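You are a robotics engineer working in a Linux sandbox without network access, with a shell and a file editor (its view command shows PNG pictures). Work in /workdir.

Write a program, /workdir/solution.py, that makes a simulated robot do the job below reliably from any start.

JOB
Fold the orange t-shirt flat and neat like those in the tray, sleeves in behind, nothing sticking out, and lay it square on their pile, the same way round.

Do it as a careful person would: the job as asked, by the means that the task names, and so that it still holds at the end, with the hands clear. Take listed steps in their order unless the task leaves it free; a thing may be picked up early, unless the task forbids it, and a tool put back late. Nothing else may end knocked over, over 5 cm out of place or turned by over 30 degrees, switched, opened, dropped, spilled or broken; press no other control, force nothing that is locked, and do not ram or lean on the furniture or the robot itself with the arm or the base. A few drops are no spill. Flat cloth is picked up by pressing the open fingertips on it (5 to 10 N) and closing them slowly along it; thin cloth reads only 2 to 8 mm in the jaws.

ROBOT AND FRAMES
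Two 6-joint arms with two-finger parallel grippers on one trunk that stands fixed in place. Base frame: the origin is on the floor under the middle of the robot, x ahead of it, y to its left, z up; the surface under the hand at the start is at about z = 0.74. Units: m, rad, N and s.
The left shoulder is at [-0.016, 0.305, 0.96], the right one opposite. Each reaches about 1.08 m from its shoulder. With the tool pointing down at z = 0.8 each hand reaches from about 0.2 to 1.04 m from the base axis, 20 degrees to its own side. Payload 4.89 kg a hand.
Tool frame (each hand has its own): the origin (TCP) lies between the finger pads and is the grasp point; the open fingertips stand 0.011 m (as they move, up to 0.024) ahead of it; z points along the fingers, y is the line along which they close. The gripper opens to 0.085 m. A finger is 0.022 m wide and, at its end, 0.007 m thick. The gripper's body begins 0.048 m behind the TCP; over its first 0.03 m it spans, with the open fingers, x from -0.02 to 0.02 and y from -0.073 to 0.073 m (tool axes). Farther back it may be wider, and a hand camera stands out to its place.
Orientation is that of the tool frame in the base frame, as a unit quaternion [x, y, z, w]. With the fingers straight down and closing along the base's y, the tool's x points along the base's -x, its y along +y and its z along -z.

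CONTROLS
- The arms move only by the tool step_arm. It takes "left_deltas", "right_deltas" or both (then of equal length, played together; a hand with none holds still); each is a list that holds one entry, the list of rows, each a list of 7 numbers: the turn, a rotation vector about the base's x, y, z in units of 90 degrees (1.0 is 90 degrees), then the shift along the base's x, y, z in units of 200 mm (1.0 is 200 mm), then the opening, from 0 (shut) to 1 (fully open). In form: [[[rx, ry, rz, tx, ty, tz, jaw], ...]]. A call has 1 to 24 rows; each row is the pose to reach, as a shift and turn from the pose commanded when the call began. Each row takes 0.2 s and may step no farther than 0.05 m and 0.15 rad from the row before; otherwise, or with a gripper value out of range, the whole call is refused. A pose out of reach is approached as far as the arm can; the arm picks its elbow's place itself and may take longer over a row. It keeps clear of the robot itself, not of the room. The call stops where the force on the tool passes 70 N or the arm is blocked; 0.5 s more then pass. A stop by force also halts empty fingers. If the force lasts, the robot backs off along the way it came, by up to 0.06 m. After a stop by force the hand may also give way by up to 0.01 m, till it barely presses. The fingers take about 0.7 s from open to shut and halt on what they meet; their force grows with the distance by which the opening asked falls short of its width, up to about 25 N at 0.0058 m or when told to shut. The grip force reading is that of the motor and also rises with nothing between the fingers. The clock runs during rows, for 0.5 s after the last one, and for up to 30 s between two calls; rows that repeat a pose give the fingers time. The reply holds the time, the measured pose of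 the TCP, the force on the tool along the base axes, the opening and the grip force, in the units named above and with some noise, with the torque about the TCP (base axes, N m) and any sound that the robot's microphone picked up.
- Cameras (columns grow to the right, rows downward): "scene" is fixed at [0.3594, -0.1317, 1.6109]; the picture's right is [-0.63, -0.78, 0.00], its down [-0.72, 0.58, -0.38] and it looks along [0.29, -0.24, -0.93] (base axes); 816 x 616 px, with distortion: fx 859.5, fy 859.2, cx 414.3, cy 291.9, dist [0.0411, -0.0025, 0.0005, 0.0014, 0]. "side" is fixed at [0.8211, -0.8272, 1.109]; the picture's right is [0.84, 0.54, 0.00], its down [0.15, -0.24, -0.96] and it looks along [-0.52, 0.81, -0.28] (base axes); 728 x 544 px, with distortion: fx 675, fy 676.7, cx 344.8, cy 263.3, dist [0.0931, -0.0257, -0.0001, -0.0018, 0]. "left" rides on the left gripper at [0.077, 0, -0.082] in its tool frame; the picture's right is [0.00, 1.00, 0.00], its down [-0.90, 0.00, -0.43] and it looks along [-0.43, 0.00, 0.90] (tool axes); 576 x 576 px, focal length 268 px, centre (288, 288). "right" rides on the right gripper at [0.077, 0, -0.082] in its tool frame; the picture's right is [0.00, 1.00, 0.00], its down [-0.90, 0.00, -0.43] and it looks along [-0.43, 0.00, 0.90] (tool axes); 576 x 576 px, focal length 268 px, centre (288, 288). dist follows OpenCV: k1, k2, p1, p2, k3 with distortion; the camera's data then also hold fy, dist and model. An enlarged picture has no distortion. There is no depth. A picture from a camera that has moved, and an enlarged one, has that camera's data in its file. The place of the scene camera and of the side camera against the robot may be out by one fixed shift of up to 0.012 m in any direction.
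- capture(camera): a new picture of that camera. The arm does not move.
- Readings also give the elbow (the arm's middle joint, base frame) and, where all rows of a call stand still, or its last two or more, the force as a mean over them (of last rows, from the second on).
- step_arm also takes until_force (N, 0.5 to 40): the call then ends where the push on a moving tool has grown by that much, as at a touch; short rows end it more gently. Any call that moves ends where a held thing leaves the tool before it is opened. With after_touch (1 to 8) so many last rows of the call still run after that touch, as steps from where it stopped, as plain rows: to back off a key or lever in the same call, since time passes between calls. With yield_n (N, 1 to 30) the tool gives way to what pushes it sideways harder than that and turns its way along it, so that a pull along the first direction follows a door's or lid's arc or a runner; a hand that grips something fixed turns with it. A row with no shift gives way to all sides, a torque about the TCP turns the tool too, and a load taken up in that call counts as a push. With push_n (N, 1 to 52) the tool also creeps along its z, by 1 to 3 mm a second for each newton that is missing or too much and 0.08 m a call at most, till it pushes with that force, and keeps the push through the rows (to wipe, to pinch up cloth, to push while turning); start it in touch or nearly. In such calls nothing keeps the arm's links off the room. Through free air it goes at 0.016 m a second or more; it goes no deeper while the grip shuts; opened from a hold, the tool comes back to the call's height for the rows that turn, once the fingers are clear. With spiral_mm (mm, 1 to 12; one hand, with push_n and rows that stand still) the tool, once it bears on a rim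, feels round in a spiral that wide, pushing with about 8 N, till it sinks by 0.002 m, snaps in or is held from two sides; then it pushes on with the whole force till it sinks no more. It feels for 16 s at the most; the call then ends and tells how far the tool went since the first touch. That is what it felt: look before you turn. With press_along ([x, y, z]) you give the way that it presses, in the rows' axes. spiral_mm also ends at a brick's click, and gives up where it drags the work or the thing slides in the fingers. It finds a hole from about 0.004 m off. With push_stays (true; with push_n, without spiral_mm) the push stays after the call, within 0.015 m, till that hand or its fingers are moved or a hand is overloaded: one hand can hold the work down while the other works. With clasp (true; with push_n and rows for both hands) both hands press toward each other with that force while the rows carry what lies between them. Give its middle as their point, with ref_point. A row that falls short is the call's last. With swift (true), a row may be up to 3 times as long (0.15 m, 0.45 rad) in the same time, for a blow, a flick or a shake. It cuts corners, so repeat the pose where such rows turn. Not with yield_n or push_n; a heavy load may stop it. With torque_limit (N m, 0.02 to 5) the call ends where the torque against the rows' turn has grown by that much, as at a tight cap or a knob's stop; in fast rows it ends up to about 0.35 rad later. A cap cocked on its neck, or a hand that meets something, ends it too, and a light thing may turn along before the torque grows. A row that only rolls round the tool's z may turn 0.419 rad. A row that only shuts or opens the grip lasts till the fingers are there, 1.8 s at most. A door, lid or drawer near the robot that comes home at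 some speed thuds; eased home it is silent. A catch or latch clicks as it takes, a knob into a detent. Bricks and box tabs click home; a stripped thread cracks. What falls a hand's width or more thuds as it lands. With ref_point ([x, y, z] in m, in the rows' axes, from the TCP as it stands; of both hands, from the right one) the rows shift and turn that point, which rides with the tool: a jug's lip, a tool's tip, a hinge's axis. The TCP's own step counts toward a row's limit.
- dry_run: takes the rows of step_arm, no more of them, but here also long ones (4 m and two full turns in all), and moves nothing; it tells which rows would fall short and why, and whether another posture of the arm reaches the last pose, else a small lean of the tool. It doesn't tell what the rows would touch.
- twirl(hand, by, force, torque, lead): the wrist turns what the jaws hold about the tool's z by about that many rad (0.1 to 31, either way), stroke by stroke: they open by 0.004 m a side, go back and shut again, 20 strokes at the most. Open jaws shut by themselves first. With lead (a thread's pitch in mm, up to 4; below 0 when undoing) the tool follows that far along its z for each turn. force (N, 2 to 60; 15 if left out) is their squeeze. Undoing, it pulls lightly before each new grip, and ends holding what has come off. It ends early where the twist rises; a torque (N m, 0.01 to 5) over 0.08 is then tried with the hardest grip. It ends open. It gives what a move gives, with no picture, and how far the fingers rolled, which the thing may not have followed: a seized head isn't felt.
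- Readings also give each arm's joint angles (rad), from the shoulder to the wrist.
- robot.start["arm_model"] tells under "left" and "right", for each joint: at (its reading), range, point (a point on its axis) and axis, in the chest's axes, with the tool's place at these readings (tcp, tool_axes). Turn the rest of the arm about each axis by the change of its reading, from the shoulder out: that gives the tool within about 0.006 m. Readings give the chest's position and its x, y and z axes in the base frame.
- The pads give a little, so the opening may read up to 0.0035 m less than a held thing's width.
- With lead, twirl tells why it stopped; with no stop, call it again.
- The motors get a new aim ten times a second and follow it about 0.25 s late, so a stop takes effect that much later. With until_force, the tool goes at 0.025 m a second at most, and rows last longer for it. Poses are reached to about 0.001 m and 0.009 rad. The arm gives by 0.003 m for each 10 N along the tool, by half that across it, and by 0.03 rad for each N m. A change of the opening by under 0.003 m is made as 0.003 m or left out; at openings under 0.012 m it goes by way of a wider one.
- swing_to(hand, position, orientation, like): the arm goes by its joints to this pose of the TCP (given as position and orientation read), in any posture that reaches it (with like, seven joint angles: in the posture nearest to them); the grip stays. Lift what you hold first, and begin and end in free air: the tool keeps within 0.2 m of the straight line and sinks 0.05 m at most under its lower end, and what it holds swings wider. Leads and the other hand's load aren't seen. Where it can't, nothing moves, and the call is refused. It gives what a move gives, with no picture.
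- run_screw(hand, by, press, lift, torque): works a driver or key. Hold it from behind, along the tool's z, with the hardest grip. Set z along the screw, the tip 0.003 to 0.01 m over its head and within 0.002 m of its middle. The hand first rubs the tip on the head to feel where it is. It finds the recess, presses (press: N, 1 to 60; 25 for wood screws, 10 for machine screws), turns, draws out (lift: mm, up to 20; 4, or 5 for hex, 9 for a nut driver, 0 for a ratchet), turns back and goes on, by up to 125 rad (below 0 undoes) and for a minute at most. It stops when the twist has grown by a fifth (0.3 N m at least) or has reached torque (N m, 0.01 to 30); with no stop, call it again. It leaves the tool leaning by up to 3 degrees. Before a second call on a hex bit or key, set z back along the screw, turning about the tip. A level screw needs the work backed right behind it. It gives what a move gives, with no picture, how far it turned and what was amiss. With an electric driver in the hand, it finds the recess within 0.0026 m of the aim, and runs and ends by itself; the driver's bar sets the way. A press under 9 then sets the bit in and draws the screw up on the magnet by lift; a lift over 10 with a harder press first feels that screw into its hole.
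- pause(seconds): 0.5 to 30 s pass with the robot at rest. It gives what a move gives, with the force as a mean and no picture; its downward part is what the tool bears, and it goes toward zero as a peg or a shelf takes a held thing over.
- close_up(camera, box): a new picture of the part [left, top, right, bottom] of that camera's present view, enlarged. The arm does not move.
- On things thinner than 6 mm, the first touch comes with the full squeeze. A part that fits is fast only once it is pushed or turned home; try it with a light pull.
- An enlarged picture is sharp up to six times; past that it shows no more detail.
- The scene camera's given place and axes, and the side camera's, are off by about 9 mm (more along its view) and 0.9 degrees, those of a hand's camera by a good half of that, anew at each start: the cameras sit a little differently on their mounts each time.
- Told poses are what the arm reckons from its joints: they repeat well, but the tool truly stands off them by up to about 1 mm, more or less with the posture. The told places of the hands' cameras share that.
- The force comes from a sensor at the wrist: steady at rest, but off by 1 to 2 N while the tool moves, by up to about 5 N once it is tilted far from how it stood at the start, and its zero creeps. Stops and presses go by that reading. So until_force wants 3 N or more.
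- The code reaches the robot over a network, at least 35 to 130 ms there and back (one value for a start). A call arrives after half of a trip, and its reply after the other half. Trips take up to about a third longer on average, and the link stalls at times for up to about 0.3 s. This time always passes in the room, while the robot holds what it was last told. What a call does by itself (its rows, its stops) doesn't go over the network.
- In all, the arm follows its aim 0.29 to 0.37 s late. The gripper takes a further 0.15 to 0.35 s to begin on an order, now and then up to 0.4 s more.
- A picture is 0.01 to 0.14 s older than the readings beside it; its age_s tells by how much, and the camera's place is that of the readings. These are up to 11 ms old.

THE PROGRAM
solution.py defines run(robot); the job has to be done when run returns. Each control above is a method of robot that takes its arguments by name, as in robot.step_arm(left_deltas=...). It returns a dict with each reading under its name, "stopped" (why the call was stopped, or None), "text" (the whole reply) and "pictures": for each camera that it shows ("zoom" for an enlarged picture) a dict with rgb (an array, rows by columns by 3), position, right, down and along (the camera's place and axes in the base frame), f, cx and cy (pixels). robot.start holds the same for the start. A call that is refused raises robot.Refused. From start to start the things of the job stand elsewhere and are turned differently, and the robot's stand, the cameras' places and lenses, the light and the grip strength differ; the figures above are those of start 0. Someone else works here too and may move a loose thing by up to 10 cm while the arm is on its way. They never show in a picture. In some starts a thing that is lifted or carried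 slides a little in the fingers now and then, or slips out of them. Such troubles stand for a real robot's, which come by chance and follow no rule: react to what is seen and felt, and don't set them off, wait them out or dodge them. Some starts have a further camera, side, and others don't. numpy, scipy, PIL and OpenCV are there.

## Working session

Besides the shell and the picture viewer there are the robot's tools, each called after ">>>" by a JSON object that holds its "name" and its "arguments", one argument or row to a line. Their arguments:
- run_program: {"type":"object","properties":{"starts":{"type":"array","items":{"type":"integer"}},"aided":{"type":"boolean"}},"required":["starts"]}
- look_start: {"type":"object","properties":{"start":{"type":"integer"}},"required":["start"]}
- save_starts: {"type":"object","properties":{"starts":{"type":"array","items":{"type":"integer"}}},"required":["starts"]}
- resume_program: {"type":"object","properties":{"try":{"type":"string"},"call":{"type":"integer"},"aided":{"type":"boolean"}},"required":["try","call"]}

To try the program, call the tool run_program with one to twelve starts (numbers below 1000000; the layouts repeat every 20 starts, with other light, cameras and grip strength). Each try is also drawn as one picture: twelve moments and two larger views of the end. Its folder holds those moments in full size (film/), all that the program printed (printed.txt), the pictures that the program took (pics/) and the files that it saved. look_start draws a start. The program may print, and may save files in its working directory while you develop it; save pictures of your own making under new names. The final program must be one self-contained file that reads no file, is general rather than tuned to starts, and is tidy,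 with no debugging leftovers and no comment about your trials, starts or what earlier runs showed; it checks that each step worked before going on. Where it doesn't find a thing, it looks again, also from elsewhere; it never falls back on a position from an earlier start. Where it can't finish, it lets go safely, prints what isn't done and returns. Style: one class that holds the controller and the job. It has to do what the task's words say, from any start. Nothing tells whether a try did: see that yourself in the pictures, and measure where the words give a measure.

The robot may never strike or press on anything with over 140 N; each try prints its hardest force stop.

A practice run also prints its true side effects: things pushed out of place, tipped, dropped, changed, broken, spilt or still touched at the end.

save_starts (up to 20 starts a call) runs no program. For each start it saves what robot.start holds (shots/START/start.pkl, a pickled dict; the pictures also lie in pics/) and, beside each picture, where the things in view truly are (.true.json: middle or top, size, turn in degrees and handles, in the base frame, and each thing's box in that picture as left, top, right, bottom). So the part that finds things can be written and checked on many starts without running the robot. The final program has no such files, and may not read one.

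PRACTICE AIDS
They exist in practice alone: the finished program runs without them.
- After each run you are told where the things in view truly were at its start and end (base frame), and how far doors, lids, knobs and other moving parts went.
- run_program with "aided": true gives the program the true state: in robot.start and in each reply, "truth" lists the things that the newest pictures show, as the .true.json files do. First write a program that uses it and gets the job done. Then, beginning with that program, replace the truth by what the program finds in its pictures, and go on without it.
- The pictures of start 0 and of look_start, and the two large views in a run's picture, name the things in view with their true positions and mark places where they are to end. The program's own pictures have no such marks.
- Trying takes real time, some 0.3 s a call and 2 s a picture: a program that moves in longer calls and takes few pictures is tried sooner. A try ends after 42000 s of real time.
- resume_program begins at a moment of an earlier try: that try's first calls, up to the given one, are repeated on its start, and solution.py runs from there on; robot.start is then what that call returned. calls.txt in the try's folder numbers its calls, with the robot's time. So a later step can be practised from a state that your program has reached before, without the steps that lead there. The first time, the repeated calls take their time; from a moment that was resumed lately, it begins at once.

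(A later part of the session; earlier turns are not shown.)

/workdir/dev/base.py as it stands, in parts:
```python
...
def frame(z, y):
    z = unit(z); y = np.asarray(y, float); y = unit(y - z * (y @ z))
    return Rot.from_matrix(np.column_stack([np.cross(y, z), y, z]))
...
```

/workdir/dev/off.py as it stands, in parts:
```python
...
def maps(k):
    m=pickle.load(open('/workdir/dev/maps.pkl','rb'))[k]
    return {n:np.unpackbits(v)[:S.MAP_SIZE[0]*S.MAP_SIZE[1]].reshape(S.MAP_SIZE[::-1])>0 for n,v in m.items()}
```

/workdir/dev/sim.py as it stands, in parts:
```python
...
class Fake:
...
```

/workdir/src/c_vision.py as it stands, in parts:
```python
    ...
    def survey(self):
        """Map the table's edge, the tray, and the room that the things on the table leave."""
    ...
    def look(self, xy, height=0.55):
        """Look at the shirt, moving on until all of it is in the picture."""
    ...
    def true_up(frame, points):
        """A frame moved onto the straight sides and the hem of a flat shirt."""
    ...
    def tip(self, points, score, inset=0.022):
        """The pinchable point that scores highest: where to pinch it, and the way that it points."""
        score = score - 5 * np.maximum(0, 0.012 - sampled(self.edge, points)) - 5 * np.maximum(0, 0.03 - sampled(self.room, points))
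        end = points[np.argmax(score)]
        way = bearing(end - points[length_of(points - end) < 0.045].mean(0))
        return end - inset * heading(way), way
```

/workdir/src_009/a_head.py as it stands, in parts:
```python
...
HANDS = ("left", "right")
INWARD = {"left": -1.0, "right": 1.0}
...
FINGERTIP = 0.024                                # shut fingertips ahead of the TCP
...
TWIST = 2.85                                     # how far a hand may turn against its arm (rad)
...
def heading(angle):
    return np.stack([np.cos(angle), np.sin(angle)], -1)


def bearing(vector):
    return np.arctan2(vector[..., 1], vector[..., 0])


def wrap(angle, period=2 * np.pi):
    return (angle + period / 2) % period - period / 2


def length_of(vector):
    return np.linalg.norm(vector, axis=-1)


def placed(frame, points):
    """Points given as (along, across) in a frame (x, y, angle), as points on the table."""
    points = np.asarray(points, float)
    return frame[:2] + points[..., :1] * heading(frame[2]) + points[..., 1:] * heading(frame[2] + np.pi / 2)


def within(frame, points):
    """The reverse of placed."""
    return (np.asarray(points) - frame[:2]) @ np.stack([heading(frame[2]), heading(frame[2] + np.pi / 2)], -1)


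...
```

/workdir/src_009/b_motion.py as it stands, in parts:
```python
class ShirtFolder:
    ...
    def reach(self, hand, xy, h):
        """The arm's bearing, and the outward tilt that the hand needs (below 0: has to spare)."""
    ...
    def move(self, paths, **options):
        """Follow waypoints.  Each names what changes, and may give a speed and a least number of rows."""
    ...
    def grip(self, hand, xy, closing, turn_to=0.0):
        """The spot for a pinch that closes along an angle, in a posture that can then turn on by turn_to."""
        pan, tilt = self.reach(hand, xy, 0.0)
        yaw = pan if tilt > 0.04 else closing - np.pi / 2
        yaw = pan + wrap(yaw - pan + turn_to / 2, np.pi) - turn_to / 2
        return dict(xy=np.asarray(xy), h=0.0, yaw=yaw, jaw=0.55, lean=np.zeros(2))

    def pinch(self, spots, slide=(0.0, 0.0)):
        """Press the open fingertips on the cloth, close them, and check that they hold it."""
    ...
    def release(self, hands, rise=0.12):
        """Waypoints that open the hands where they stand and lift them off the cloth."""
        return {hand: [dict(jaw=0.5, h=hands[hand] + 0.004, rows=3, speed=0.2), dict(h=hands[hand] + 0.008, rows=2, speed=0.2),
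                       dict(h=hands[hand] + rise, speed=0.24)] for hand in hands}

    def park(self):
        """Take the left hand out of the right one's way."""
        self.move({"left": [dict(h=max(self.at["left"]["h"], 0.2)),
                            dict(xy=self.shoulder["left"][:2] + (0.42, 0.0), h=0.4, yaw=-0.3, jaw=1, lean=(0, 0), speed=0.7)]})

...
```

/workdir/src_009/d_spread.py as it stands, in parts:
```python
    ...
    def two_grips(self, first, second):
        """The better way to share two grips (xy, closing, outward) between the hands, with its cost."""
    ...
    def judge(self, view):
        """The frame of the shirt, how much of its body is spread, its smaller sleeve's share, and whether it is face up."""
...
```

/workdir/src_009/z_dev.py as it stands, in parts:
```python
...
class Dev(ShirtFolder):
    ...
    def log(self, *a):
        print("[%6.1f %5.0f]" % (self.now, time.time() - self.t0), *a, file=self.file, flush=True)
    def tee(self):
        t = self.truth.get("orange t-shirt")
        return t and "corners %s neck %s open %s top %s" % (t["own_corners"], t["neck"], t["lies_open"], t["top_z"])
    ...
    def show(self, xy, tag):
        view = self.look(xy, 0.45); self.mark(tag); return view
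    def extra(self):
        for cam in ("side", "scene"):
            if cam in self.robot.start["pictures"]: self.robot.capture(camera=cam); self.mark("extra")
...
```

```bash
cd /workdir
cat > dev/mx.sh <<'EOF'
cd /workdir/src && cat a_head.py b_motion.py c_vision.py d_spread.py e_fold.py z_dev.py x_base.py x_exp.py > ../solution.py
EOF
cat > src/x_base.py <<'EOF'


def restore(robot, run="009_start8", cls=None):
    """A Dev for a resumed try, with the calibration and maps of an earlier run."""
    k = int(run.split("start")[-1]) % 20
    first = pickle.load(open("/workdir/shots/%d/start.pkl" % k, "rb"))
    for key in ("arm_model", "chest position"): robot.start.setdefault(key, first[key])
    robot.start["pictures"] = first["pictures"]
    d = (cls or Dev)(robot)
    pk = pickle.load(open("/workdir/runs/%s/meta.pkl" % run, "rb")); meta = {m["n"]: m for m in pk["meta"]}
    d.tint, d.mount, d.table, d.pile_top = pk["tint"], pk["meta"][-1]["mount"], pk["meta"][-1]["table"], 0.045
    d.middle = (np.array(first["left_position"]) + first["right_position"])[:2] / 2 + (0.15, -0.1)
    it = iter([20, 21, 22, 23]); keep = d.photo
    def old(*a, **k):
        n = next(it); return dict(meta[n], hand="right", rgb=cv2.imread("/workdir/runs/%s/p%03d.jpg" % (run, n))[..., ::-1].copy())
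    d.photo = old; d.survey(); d.photo = keep
    d.now = robot.start["time"]
    for hand in HANDS:
        position, turn = d.sent[hand]; tip = position + turn.apply([0, 0, FINGERTIP]); x = turn.apply([1, 0, 0])
        d.at[hand].update(xy=tip[:2], h=tip[2] - d.table, yaw=bearing(-x[:2]), jaw=float(np.clip(robot.start[hand + "_width"] / 0.085, 0, 1)) * (robot.start[hand + "_width"] > 0.02))
    return d

def run(robot):
    d = restore(robot, BASE)
    try: experiment(d)
    except Exception as e:
        d.log(traceback.format_exc()); print("CRASH", repr(e)[:150])
    with open("meta.pkl", "wb") as f: pickle.dump(dict(meta=d.meta, tint=d.tint), f)

def turn_over(d, xy, target, jaw=0.4, lean=0.5, pre=0.0, closing=None, land=0.012, rise=0.36, camera_out=False):
    way, distance = bearing(target - xy), length_of(target - xy); ahead = heading(way)
    pan = d.reach("right", xy, 0)[0]
    yaw = way + (0 if camera_out else np.pi) if closing is None else d.grip("right", xy, closing)["yaw"]
    if abs(wrap(yaw - pan)) > TWIST: yaw += np.pi
    d.pinch({"right": dict(xy=xy, h=0.0, yaw=pan + wrap(yaw - pan), jaw=jaw, lean=-pre * ahead)})
    path = []
    for share, up in ((0.12, 0.6), (0.5, 1.0), (0.85, 0.6), (1, 0)):
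        path.append(dict(xy=xy + share * (target - xy), h=max(land + 0.008 * lean, up * rise * distance + 0.006), speed=0.2, lean=(share * (lean + pre) - pre) * ahead))
    low = path[-1]["h"]
    path += [dict(xy=target + 0.002 * ahead, jaw=0.35, rows=3, speed=0.2), dict(xy=target + 0.004 * ahead, rows=2, speed=0.2),
             dict(xy=target + 0.03 * ahead, h=low + 0.04, speed=0.15), dict(h=0.14, speed=0.24)]
    d.move({"right": path})
EOF
cat > src/x_exp.py <<'EOF'

BASE = "009_start8"
def experiment(d):
    view = d.look(np.array([0.6, -0.3])); frame = d.true_up(d.judge(view)[0], view["points"])
    grips = [(placed(frame, (0.02, s * 0.148)), frame[2] + s * np.pi / 4, frame[2] + s * np.pi / 2) for s in (1, -1)]
    cost, spots, ways = d.two_grips(*grips)
    for s in spots.values(): s["jaw"] = 0.42
    d.pinch(spots)
    axis = np.radians(-8); end = np.array([0.42, -0.315]); ahead, side = heading(axis), heading(axis + np.pi / 2)
    half = 0.15
    def both(x, h, **k): return {hand: dict(k, xy=end + x * ahead - INWARD[hand] * half * side, h=h) for hand in HANDS}
    def go(*w): d.move({hand: [x[hand] for x in w] for hand in HANDS})
    def up(x):
        w = both(x, 0.49, speed=0.4)
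        for hand in HANDS: w[hand]["yaw"] = yaws[hand]
        go(w)
    yaws = {hand: d.at[hand]["yaw"] + axis - frame[2] for hand in HANDS}
    d.move({hand: [dict(h=0.1, speed=0.3)] for hand in HANDS})
    for name, fwd, pause in (("E", 4, 0.13), ("A", 3, 0.12)):
        up(-0.1); go(both(-0.1, 0.49, rows=3))
        d.log("FLING", name)
        go(both(0.32, 0.49, speed=0.74, rows=fwd), both(0.32, 0.49 - pause, speed=0.74), both(0.0, 0.02, speed=0.7, rows=4))
        d.extra()
    up(0.48)
    go(both(0.04, 0.035, speed=0.24), both(0, 0.012, speed=0.2))
    d.move(d.release({hand: 0.012 for hand in HANDS})); d.park()
    view = d.look(end + 0.24 * ahead); frame = d.true_up(d.judge(view)[0], view["points"])
    h = 0.102
    for side_, order, lean in ((1, ("sh", "hem"), 0.5), (-1, ("hem", "sh"), 0.0)):
        for part in order:
            local = within(frame, view["points"]) * (1, side_)
            if part == "sh":
                band = local[abs(local[:, 0] - 0.39) < 0.015]; point = np.array([0.39, band[:, 1].max() - 0.014])
            else:
                point = local[np.argmax(local[:, 1] - local[:, 0])] + (0.024, -0.013)
            d.log("FOLD", side_, part, np.round(point, 3))
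            turn_over(d, placed(frame, point * (1, side_)), placed(frame, (point[0], side_ * (2 * h - point[1]))), lean=lean)
            view = d.show(placed(frame, (0.24, 0)), "fold"); d.meta[-1]["frame"] = frame
EOF
sh dev/mx.sh; cat > dev/dry.py <<'EOF'
"""run the experiment against the kinematic fake, with a flat shirt drawn at a frame"""
import sys, os, numpy as np
import sim
S=sim.S
os.makedirs('/tmp/f_start8',exist_ok=True); os.chdir('/tmp/f_start8')
f=sim.Fake(int(S.BASE.split('start')[-1])%20); fr=np.array(eval(sys.argv[1])); f.shirt=sim.tee(fr,False)[:1]
d=S.restore(f,S.BASE); d.save=False; f.dev=d; d.tint=np.array([-0.07,0.1]); d.mount=np.zeros(6); d.park()
S.experiment(d); print(f.worst, f.s['time'])
EOF
cd dev; python3 dry.py "[0.376,-0.372,0.351]"; grep -v "PIC" /tmp/f_start8/log.txt | cut -c1-150 | head -40
```

```text
{('far', 'left', 'start'): 0.003} 94.39999999999999
[   1.8     0]   #1 left_de,swift rows 5 dt 1.8  | l [0.48, 0.42, 1.164] w0.0850 F[0.0, 0.0, 0.0]
[   3.8     0]   #2 right_d,swift rows 6 dt 2.0  | r [0.598, -0.3, 1.314] w0.0850 F[0.0, 0.0, 0.0]
[   3.8     0] JUDGE frame [ 0.376 -0.371  0.351] spread 1.000 sleeves 0.00 up 0 area 0.1595
[   6.4     0]   #4 left_de,right_d,swift rows 9 dt 2.6  | l [0.343, -0.226, 0.904] w0.0357 F[0.0, 0.0, 0.0] | r [0.445, -0.504, 0.904] w0.0357 F[0.0,
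[   8.2     0]   #7 left_de,right_d rows 5 dt 1.8  | l [0.343, -0.226, 0.767] w0.0357 F[0.0, 0.0, 0.0] | r [0.445, -0.504, 0.767] w0.0357 F[0.0, 0.0, 
[  10.8     0]   #8 left_de,right_d,push_n,press_a rows 9 dt 2.6  | l [0.343, -0.226, 0.767] w0.0030 F[0.0, 0.0, 0.0] | r [0.445, -0.504, 0.767] w0.00
[  12.0     0]   #9 left_de,right_d,swift rows 2 dt 1.2  | l [0.343, -0.226, 0.864] w0.0030 F[0.0, 0.0, 0.0] | r [0.445, -0.504, 0.864] w0.0030 F[0.0,
[  14.0     0]   #10 left_de,right_d,swift rows 6 dt 2.0  | l [0.342, -0.153, 1.254] w0.0030 F[0.0, 0.0, 0.0] | r [0.3, -0.45, 1.254] w0.0030 F[0.0, 0
[  15.4     0]   #11 left_de,right_d,swift rows 3 dt 1.4  | l [0.342, -0.153, 1.254] w0.0030 F[0.0, 0.0, 0.0] | r [0.3, -0.45, 1.254] w0.0030 F[0.0, 0
[  15.4     0] FLING E
[  18.0     0]   #12 left_de,right_d,swift rows 9 dt 2.6  | l [0.441, -0.166, 0.784] w0.0030 F[0.0, 0.0, 0.0] | r [0.399, -0.464, 0.784] w0.0030 F[0.0
[  20.2     0]   #15 left_de,right_d,swift rows 7 dt 2.2  | l [0.342, -0.153, 1.254] w0.0030 F[0.0, 0.0, 0.0] | r [0.3, -0.45, 1.254] w0.0030 F[0.0, 0
[  21.6     0]   #16 left_de,right_d,swift rows 3 dt 1.4  | l [0.342, -0.153, 1.254] w0.0030 F[0.0, 0.0, 0.0] | r [0.3, -0.45, 1.254] w0.0030 F[0.0, 0
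[  21.6     0] FLING A
[  24.0     0]   #17 left_de,right_d,swift rows 8 dt 2.4  | l [0.441, -0.166, 0.784] w0.0030 F[0.0, 0.0, 0.0] | r [0.399, -0.464, 0.784] w0.0030 F[0.0
[  26.8     0]   #20 left_de,right_d,swift rows 10 dt 2.8  | l [0.896, -0.221, 1.232] w0.0030 F[0.0, 0.0, 0.0] | r [0.867, -0.528, 1.253] w0.0030 F[0.
[  31.4     0]   #21 left_de,right_d rows 19 dt 4.6  | l [0.441, -0.166, 0.776] w0.0030 F[0.0, 0.0, 0.0] | r [0.399, -0.464, 0.776] w0.0030 F[0.0, 0.0
[  33.8     0]   #22 left_de,right_d rows 8 dt 2.4  | l [0.441, -0.166, 0.896] w0.0425 F[0.0, 0.0, 0.0] | r [0.399, -0.464, 0.896] w0.0425 F[0.0, 0.0,
[  35.8     0]   #23 left_de,swift rows 6 dt 2.0  | l [0.48, 0.42, 1.164] w0.0850 F[0.0, 0.0, 0.0]
[  37.8     0]   #24 right_d,swift rows 6 dt 2.0  | r [0.656, -0.348, 1.314] w0.0850 F[0.0, 0.0, 0.0]
[  39.2     0]   #26 right_d,swift rows 3 dt 1.4  | r [0.575, -0.3, 1.354] w0.0850 F[0.0, 0.0, 0.0]
[  39.2     1] JUDGE frame [ 0.375 -0.372  0.351] spread 0.995 sleeves 0.00 up 0 area 0.1596
[  39.2     1] FOLD 1 sh [0.39  0.162]
[  41.4     1]   #28 right_d,swift rows 7 dt 2.2  | r [0.686, -0.086, 0.904] w0.0340 F[0.0, 0.0, 0.0]
[  43.2     1]   #30 right_d rows 5 dt 1.8  | r [0.686, -0.086, 0.767] w0.0340 F[0.0, 0.0, 0.0]
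[  45.8     1]   #31 right_d,push_n,press_a rows 9 dt 2.6  | r [0.686, -0.086, 0.767] w0.0030 F[0.0, 0.0, 0.0]
[  49.6     1]   #32 right_d rows 15 dt 3.8  | r [0.741, -0.238, 0.901] w0.0297 F[0.0, 0.0, 0.0]
[  51.8     1]   #33 right_d,swift rows 7 dt 2.2  | r [0.611, -0.29, 1.214] w0.0850 F[0.0, 0.0, 0.0]
[  53.2     1]   #35 right_d,swift rows 3 dt 1.4  | r [0.583, -0.3, 1.254] w0.0850 F[0.0, 0.0, 0.0]
[  53.2     1] FOLD 1 hem [0.025 0.162]
[  55.4     1]   #37 right_d,swift rows 7 dt 2.2  | r [0.343, -0.212, 0.904] w0.0340 F[0.0, 0.0, 0.0]
[  57.2     1]   #39 right_d rows 5 dt 1.8  | r [0.343, -0.212, 0.767] w0.0340 F[0.0, 0.0, 0.0]
[  59.8     1]   #40 right_d,push_n,press_a rows 9 dt 2.6  | r [0.343, -0.212, 0.767] w0.0030 F[0.0, 0.0, 0.0]
[  63.6     1]   #41 right_d rows 15 dt 3.8  | r [0.398, -0.363, 0.901] w0.0297 F[0.0, 0.0, 0.0]
[  65.8     1]   #42 right_d,swift rows 7 dt 2.2  | r [0.611, -0.29, 1.214] w0.0850 F[0.0, 0.0, 0.0]
[  67.2     1]   #44 right_d,swift rows 3 dt 1.4  | r [0.583, -0.3, 1.254] w0.0850 F[0.0, 0.0, 0.0]
[  67.2     1] FOLD -1 hem [0.025 0.162]
[  69.2     1]   #46 right_d,swift rows 6 dt 2.0  | r [0.454, -0.516, 0.904] w0.0340 F[0.0, 0.0, 0.0]
[  71.0     1]   #48 right_d rows 5 dt 1.8  | r [0.454, -0.516, 0.767] w0.0340 F[0.0, 0.0, 0.0]
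[  73.6     1]   #49 right_d,push_n,press_a rows 9 dt 2.6  | r [0.454, -0.516, 0.767] w0.0030 F[0.0, 0.0, 0.0]
```

```bash
cd /workdir; ls; ls src dev; wc -l src/*.py solution.py
```

```text
dev
pics
runs
shots
solution.py
src
src_009
start0
view
dev:
base.py
base2.py
cal.py
chain.py
dry.py
e1.py
e1b.py
e2.py
e3.py
fake.py
geo.py
lay.py
maps.pkl
maps.py
mk.sh
mont.py
mx.sh
off.py
show.py
sim.py
t1.py
t2.py
t3.py
t4.py
t5.py
tags.py

src:
a_head.py
b_motion.py
c_vision.py
d_spread.py
e_fold.py
x_base.py
x_exp.py
z_dev.py
   122 src/a_head.py
   181 src/b_motion.py
   200 src/c_vision.py
   212 src/d_spread.py
   160 src/e_fold.py
    42 src/x_base.py
    38 src/x_exp.py
    94 src/z_dev.py
  1049 solution.py
  2098 total
```

```bash
cd /workdir; cat src/a_head.py src/b_motion.py
```

```text
"""Spread a crumpled t-shirt, fold it, and lay it on the pile in the tray.

The right hand's camera does the looking.  Its pictures are warped onto a map of the table, on
which the shirt's outline is measured.  The shirt is opened by hanging it from its tips and laying
it out again until it lies flat and face down.  Its sides are then folded in, its collar is brought
down to the hem, and the packet is laid on the pile.
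"""
import itertools

import cv2
import numpy as np
from scipy.optimize import least_squares, minimize
from scipy.spatial.transform import Rotation

HANDS = ("left", "right")
INWARD = {"left": -1.0, "right": 1.0}
DOWN = Rotation.from_quat([0, 1, 0, 0])

# The arms (m).
UPPER_ARM, FOREARM, STRETCHED = 0.425, 0.392, 0.80
SIDE_STEP, WRIST, HAND = 0.134, 0.100, 0.266     # sideways offset, wrist link, wrist to fingertip
FINGERTIP = 0.024                                # shut fingertips ahead of the TCP
TOO_NEAR = 0.33                                  # least distance of a hand from its arm's base axis
TWIST = 2.85                                     # how far a hand may turn against its arm (rad)

# The map: rows run from far to near, columns from left to right.
CELL, FAR, LEFT, MAP_SIZE = 0.002, 1.35, 0.40, (850, 630)

# Half of the flat shirt, as (along from the hem, across from the middle).
LENGTH, HALF_WIDTH = 0.47, 0.175
SHOULDER = (0.425, HALF_WIDTH)
CUFF = (0.355, 0.28)
BODY = [(0, HALF_WIDTH), SHOULDER, (LENGTH, 0.06), (LENGTH - 0.012, 0.03)]
SLEEVE = [(0.29, HALF_WIDTH), (0.265, 0.235), CUFF, SHOULDER]
SLEEVE_SWEEP = [(0.22, HALF_WIDTH), (0.22, 0.24), (0.33, 0.30), (0.44, 0.30), (0.52, 0.22), (0.50, 0.15)]


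def heading(angle):
    return np.stack([np.cos(angle), np.sin(angle)], -1)


def bearing(vector):
    return np.arctan2(vector[..., 1], vector[..., 0])


def wrap(angle, period=2 * np.pi):
    return (angle + period / 2) % period - period / 2


def length_of(vector):
    return np.linalg.norm(vector, axis=-1)


def placed(frame, points):
    """Points given as (along, across) in a frame (x, y, angle), as points on the table."""
    points = np.asarray(points, float)
    return frame[:2] + points[..., :1] * heading(frame[2]) + points[..., 1:] * heading(frame[2] + np.pi / 2)


def within(frame, points):
    """The reverse of placed."""
    return (np.asarray(points) - frame[:2]) @ np.stack([heading(frame[2]), heading(frame[2] + np.pi / 2)], -1)


def mirrored(half):
    return np.array(list(half) + [(u, -v) for u, v in reversed(half)])


def cells(points):
    """Map coordinates (column, row) of points on the table."""
    return (np.array([LEFT, FAR]) - np.asarray(points)[..., ::-1]) / CELL


def points_of(mask):
    return np.column_stack([FAR - rows * CELL, LEFT - columns * CELL])


def drawn(*polygons):
    mask = np.zeros(MAP_SIZE[::-1], np.uint8)
    for polygon in polygons:
        cv2.fillPoly(mask, [np.round(cells(polygon) * 8).astype(np.int32)], 1, shift=3)
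    return mask > 0


def sampled(layer, points):
    index = np.clip(np.round(cells(points)).astype(int), 0, np.array(MAP_SIZE) - 1)
    return layer[index[..., 1], index[..., 0]]


def morphed(mask, operation, radius):
    size = 2 * max(1, round(radius / CELL)) + 1
    disc = cv2.getStructuringElement(cv2.MORPH_ELLIPSE, (size, size))
    return cv2.morphologyEx(mask.astype(np.uint8), operation, disc) > 0


def largest(mask):
    """The largest patch of a mask, with its holes filled."""
    outlines, _ = cv2.findContours(mask.astype(np.uint8), cv2.RETR_EXTERNAL, cv2.CHAIN_APPROX_SIMPLE)
    patch = np.zeros(mask.shape, np.uint8)
    if outlines:
        cv2.drawContours(patch, [max(outlines, key=cv2.contourArea)], -1, 1, cv2.FILLED)
    return patch > 0


def hull(mask):
    filled = np.zeros(mask.shape, np.uint8)
    if mask.any():
        cv2.fillConvexPoly(filled, cv2.convexHull(cv2.findNonZero(mask.astype(np.uint8))), 1)
    return filled > 0


def depth_in(mask):
    """Each cell's distance from the rim of a mask, negative outside."""
    inside, outside = (cv2.distanceTransform(m.astype(np.uint8), cv2.DIST_L2, 5) for m in (mask, ~mask))
    return np.clip((inside - outside) * CELL, -1, 1)


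def area(mask):
    return np.count_nonzero(mask) * CELL ** 2


class ShirtFolder:
    """A step that goes wrong raises RuntimeError; the job then goes on from a new look."""

    def __init__(self, robot):
        self.robot = robot
        self.reading = start = robot.start
        self.table = 0.74
        self.shoulder = {hand: np.add(start["chest position"], start["arm_model"][hand]["point"][0]) for hand in HANDS}
        self.sent = {hand: self.measured(hand) for hand in HANDS}
        self.at = {hand: dict(xy=position[:2], h=position[2] - FINGERTIP - self.table, jaw=1.0, lean=np.zeros(2),
                              yaw=(turn * DOWN.inv()).as_euler("zyx")[0])
                   for hand, (position, turn) in self.sent.items()}
        self.middle = (self.at["left"]["xy"] + self.at["right"]["xy"]) / 2 + (0.15, -0.1)
        self.mount = np.zeros(6)     # correction of the right camera's turn and place
        self.tint = None             # the table's colour
        self.top = self.edge = self.room = self.tray = None
        self.pile_top = 0.04

    # ------------------------------------------------------------------ the arms

    def measured(self, hand):
        return np.array(self.reading[hand + "_position"]), Rotation.from_quat(self.reading[hand + "_orientation"])

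    def reach(self, hand, xy, h):
        """The arm's bearing, and the outward tilt that the hand needs (below 0: has to spare)."""
        away = np.asarray(xy) - self.shoulder[hand][:2]
        distance = np.maximum(length_of(away), SIDE_STEP + 0.01)
        out, up = np.sqrt(distance ** 2 - SIDE_STEP ** 2), self.table + h - self.shoulder[hand][2]
        span, hand_span = np.hypot(out, up), np.hypot(WRIST, HAND)
        cosine = (span ** 2 + hand_span ** 2 - STRETCHED ** 2) / (2 * span * hand_span)
        tilt = np.arctan2(out, -up) - np.arccos(np.clip(cosine, -1, 1)) - np.arctan2(WRIST, HAND)
        return bearing(away) - INWARD[hand] * np.arcsin(SIDE_STEP / distance), tilt

    def strain(self, hand, xy, h):
        """By how many metres a place is too far from an arm or too near it (below 0: within reach)."""
        distance = length_of(np.asarray(xy) - self.shoulder[hand][:2])
        span = np.hypot(distance, self.table + h - self.shoulder[hand][2])
        return np.maximum(span - 1.06, TOO_NEAR - distance)

    def tool_pose(self, hand, spot):
        """The TCP's pose for a spot: fingertips at xy and h over the table, the wrist leaning along lean."""
        pan, tilt = self.reach(hand, spot["xy"], spot["h"])
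        outward = spot["lean"] @ heading(pan)
        least = min(0.0, (0.31 - length_of(spot["xy"] - self.shoulder[hand][:2])) / HAND)
        lean = spot["lean"] + heading(pan) * (min(max(outward, least), -tilt - 0.2 * length_of(spot["lean"])) - outward)
        yaw = np.clip(spot["yaw"], pan - TWIST, pan + TWIST)
        turn = Rotation.from_rotvec([-lean[1], lean[0], 0]) * Rotation.from_euler("z", yaw) * DOWN
        return np.append(spot["xy"], self.table + spot["h"]) - turn.apply([0, 0, FINGERTIP]), turn

    def balls(self, hand, spot):
        """The arm at a spot as a chain of balls: rows of x, y, z and radius."""
        position, turn = self.tool_pose(hand, spot)
        along = turn.apply([0, 0, 1])
        tip, wrist = position + FINGERTIP * along, position - (HAND - FINGERTIP) * along
        out = np.append(heading(self.reach(hand, wrist[:2], 0)[0]), 0)
        side = np.cross([0, 0, 1], out)
        link = np.cross(side, along)
        knee = wrist + WRIST * link / np.linalg.norm(link)
        offset = INWARD[hand] * SIDE_STEP * side
        arm = knee - offset - self.shoulder[hand]
        span = min(np.linalg.norm(arm), UPPER_ARM + FOREARM)
        rise = np.arctan2(arm[2], arm @ out) + np.arccos(
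            np.clip((span ** 2 + UPPER_ARM ** 2 - FOREARM ** 2) / (2 * span * UPPER_ARM), -1, 1))
        elbow = self.shoulder[hand] + UPPER_ARM * (np.cos(rise) * out + [0, 0, np.sin(rise)])
        camera = position + turn.apply([0.08, 0, -0.09])
        links = [(self.shoulder[hand] + offset, elbow + offset, 0.065), (elbow, knee - offset, 0.055),
                 (knee - offset, knee, 0.05), (knee, wrist, 0.05), (wrist, tip - 0.07 * along, 0.055),
                 (tip, position, 0.03), (camera, camera, 0.035)]
        return np.vstack([np.column_stack([np.linspace(a, b, 7), np.full(7, radius)]) for a, b, radius in links])

    def clearance(self, spots):
        left, right = (self.balls(hand, spots[hand]) for hand in HANDS)
        return np.min(length_of(left[:, None, :3] - right[:, :3]) - left[:, None, 3] - right[:, 3])

    def play(self, rows, **options):
        """Send rows of (position, turn, jaw) for one hand or both."""
        for first in range(0, len(next(iter(rows.values()))), 24):
            part = {hand: poses[first:first + 24] for hand, poses in rows.items()}
            deltas = {hand + "_deltas": [[[*((turn * self.sent[hand][1].inv()).as_rotvec() / (np.pi / 2)).tolist(),
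                                           *((position - self.sent[hand][0]) / 0.2).tolist(), float(jaw)]
                                          for position, turn, jaw in poses]] for hand, poses in part.items()}
            self.reading = self.robot.step_arm(**deltas, **options)
            for hand, poses in part.items():
                position, turn, self.at[hand]["jaw"] = poses[-1]
                miss = np.linalg.norm(position - self.measured(hand)[0])
                off_course = self.reading["stopped"] or "push_n" in options or miss > 0.008
                self.sent[hand] = self.measured(hand) if off_course or not options else (position, turn)
                if off_course:
                    tip = self.sent[hand][0] + self.sent[hand][1].apply([0, 0, FINGERTIP])
                    self.at[hand].update(xy=tip[:2], h=tip[2] - self.table)
            if self.reading["stopped"]:
                break
        return self.reading["stopped"]

    def move(self, paths, **options):
        """Follow waypoints.  Each names what changes, and may give a speed and a least number of rows."""
        rows = {hand: [] for hand in paths}
        pose = {hand: self.sent[hand] for hand in paths}
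        for waypoints in zip(*paths.values()):
            speed, least = waypoints[0].get("speed", 0.5), waypoints[0].get("rows", 1)
            step, twist = 0.2 * speed, np.clip(0.7 * speed, 0.135, 0.4)
            if step > 0.049:
                options["swift"] = True
            else:
                twist = 0.135
            lines = {}
            for hand, waypoint in zip(paths, waypoints):
                old = self.at[hand]
                self.at[hand] = new = {key: np.asarray(waypoint.get(key, old[key]), float) for key in old}
                spots = [{key: old[key] + s * (new[key] - old[key]) for key in old} for s in np.linspace(0, 1, 17)]
                lines[hand] = [(*pose[hand], old["jaw"])] + [(*self.tool_pose(hand, s), s["jaw"]) for s in spots[1:]]
                pose[hand] = lines[hand][-1][:2]
            effort = np.max([[max(np.linalg.norm(b[0] - a[0]) / step, (b[1] * a[1].inv()).magnitude() / twist, 1e-3)
                              for a, b in zip(line, line[1:])] for line in lines.values()], axis=0)
            effort = np.append(0, np.cumsum(effort))
            count = max(least, int(np.ceil(effort[-1])))
            for s in np.interp(np.arange(1, count + 1) / count * effort[-1], effort, np.arange(17)):
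                i = min(int(s), 15)
                for hand, line in lines.items():
                    (p, r, j), (q, t, k) = line[i:i + 2]
                    rows[hand].append((p + (s - i) * (q - p), (t * r.inv()) ** (s - i) * r, np.clip(j + (s - i) * (k - j), 0, 1)))
        stopped = self.play(rows, **options)
        if stopped and "until_force" not in options:
            raise RuntimeError("a move was stopped: " + stopped)
        return stopped

    def grip(self, hand, xy, closing, turn_to=0.0):
        """The spot for a pinch that closes along an angle, in a posture that can then turn on by turn_to."""
        pan, tilt = self.reach(hand, xy, 0.0)
        yaw = pan if tilt > 0.04 else closing - np.pi / 2
        yaw = pan + wrap(yaw - pan + turn_to / 2, np.pi) - turn_to / 2
        return dict(xy=np.asarray(xy), h=0.0, yaw=yaw, jaw=0.55, lean=np.zeros(2))

    def pinch(self, spots, slide=(0.0, 0.0)):
        """Press the open fingertips on the cloth, close them, and check that they hold it."""
        self.move({hand: [dict(h=max(self.at[hand]["h"], 0.14)), dict(spot, h=0.14)] for hand, spot in spots.items()})
        self.hovering(spots)
        self.move({hand: [dict(h=spot["h"] + 0.04, speed=0.24), dict(h=spot["h"] + self.low_edge(hand, spot), speed=0.12)]
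                   for hand, spot in spots.items()})
        shares = [0, 0, 0, 0.2, 0.4, 0.6, 0.8, 1, 1]
        for _ in range(3):
            rows = {hand: [(self.sent[hand][0] + np.append(np.multiply(slide, share) + 0.0012 * (i % 2) * heading(spot["yaw"]), 0),
                            self.sent[hand][1], spot["jaw"] * (1 - share) if len(shares) > 2 else 0.0)
                           for i, share in enumerate(shares)] for hand, spot in spots.items()}
            if not self.play(rows, push_n=7, press_along=[0, 0, -1]):
                break
            shares = [0, 0]
        self.check_hold(spots)

    def hovering(self, spots):
        pass

    def low_edge(self, hand, spot):
        """The height at which the edges of leaning fingertips are just clear of the cloth."""
        return 0.003 + 0.011 * np.hypot(*self.tool_pose(hand, spot)[1].apply([0, 0, 1])[:2])

    def check_hold(self, hands):
        for hand in hands:
            if self.reading[hand + "_width"] < 0.001:
                raise RuntimeError("the %s hand holds no cloth" % hand)

    def release(self, hands, rise=0.12):
        """Waypoints that open the hands where they stand and lift them off the cloth."""
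        return {hand: [dict(jaw=0.5, h=hands[hand] + 0.004, rows=3, speed=0.2), dict(h=hands[hand] + 0.008, rows=2, speed=0.2),
                       dict(h=hands[hand] + rise, speed=0.24)] for hand in hands}

    def park(self):
        """Take the left hand out of the right one's way."""
        self.move({"left": [dict(h=max(self.at["left"]["h"], 0.2)),
                            dict(xy=self.shoulder["left"][:2] + (0.42, 0.0), h=0.4, yaw=-0.3, jaw=1, lean=(0, 0), speed=0.7)]})

    def feel_table(self, xy):
        self.move({"right": [dict(xy=xy, h=0.15, yaw=0, jaw=0, lean=(0, 0)), dict(h=0.03, speed=0.24)]})
        if not self.move({"right": [dict(h=-0.03, speed=0.02)]}, until_force=4):
            raise RuntimeError("the table was not felt")
        rise = self.at["right"]["h"]
        self.table += rise
        for hand in HANDS:
            self.at[hand]["h"] = self.at[hand]["h"] - rise
        self.move({"right": [dict(h=0.15, speed=0.24)]})
```

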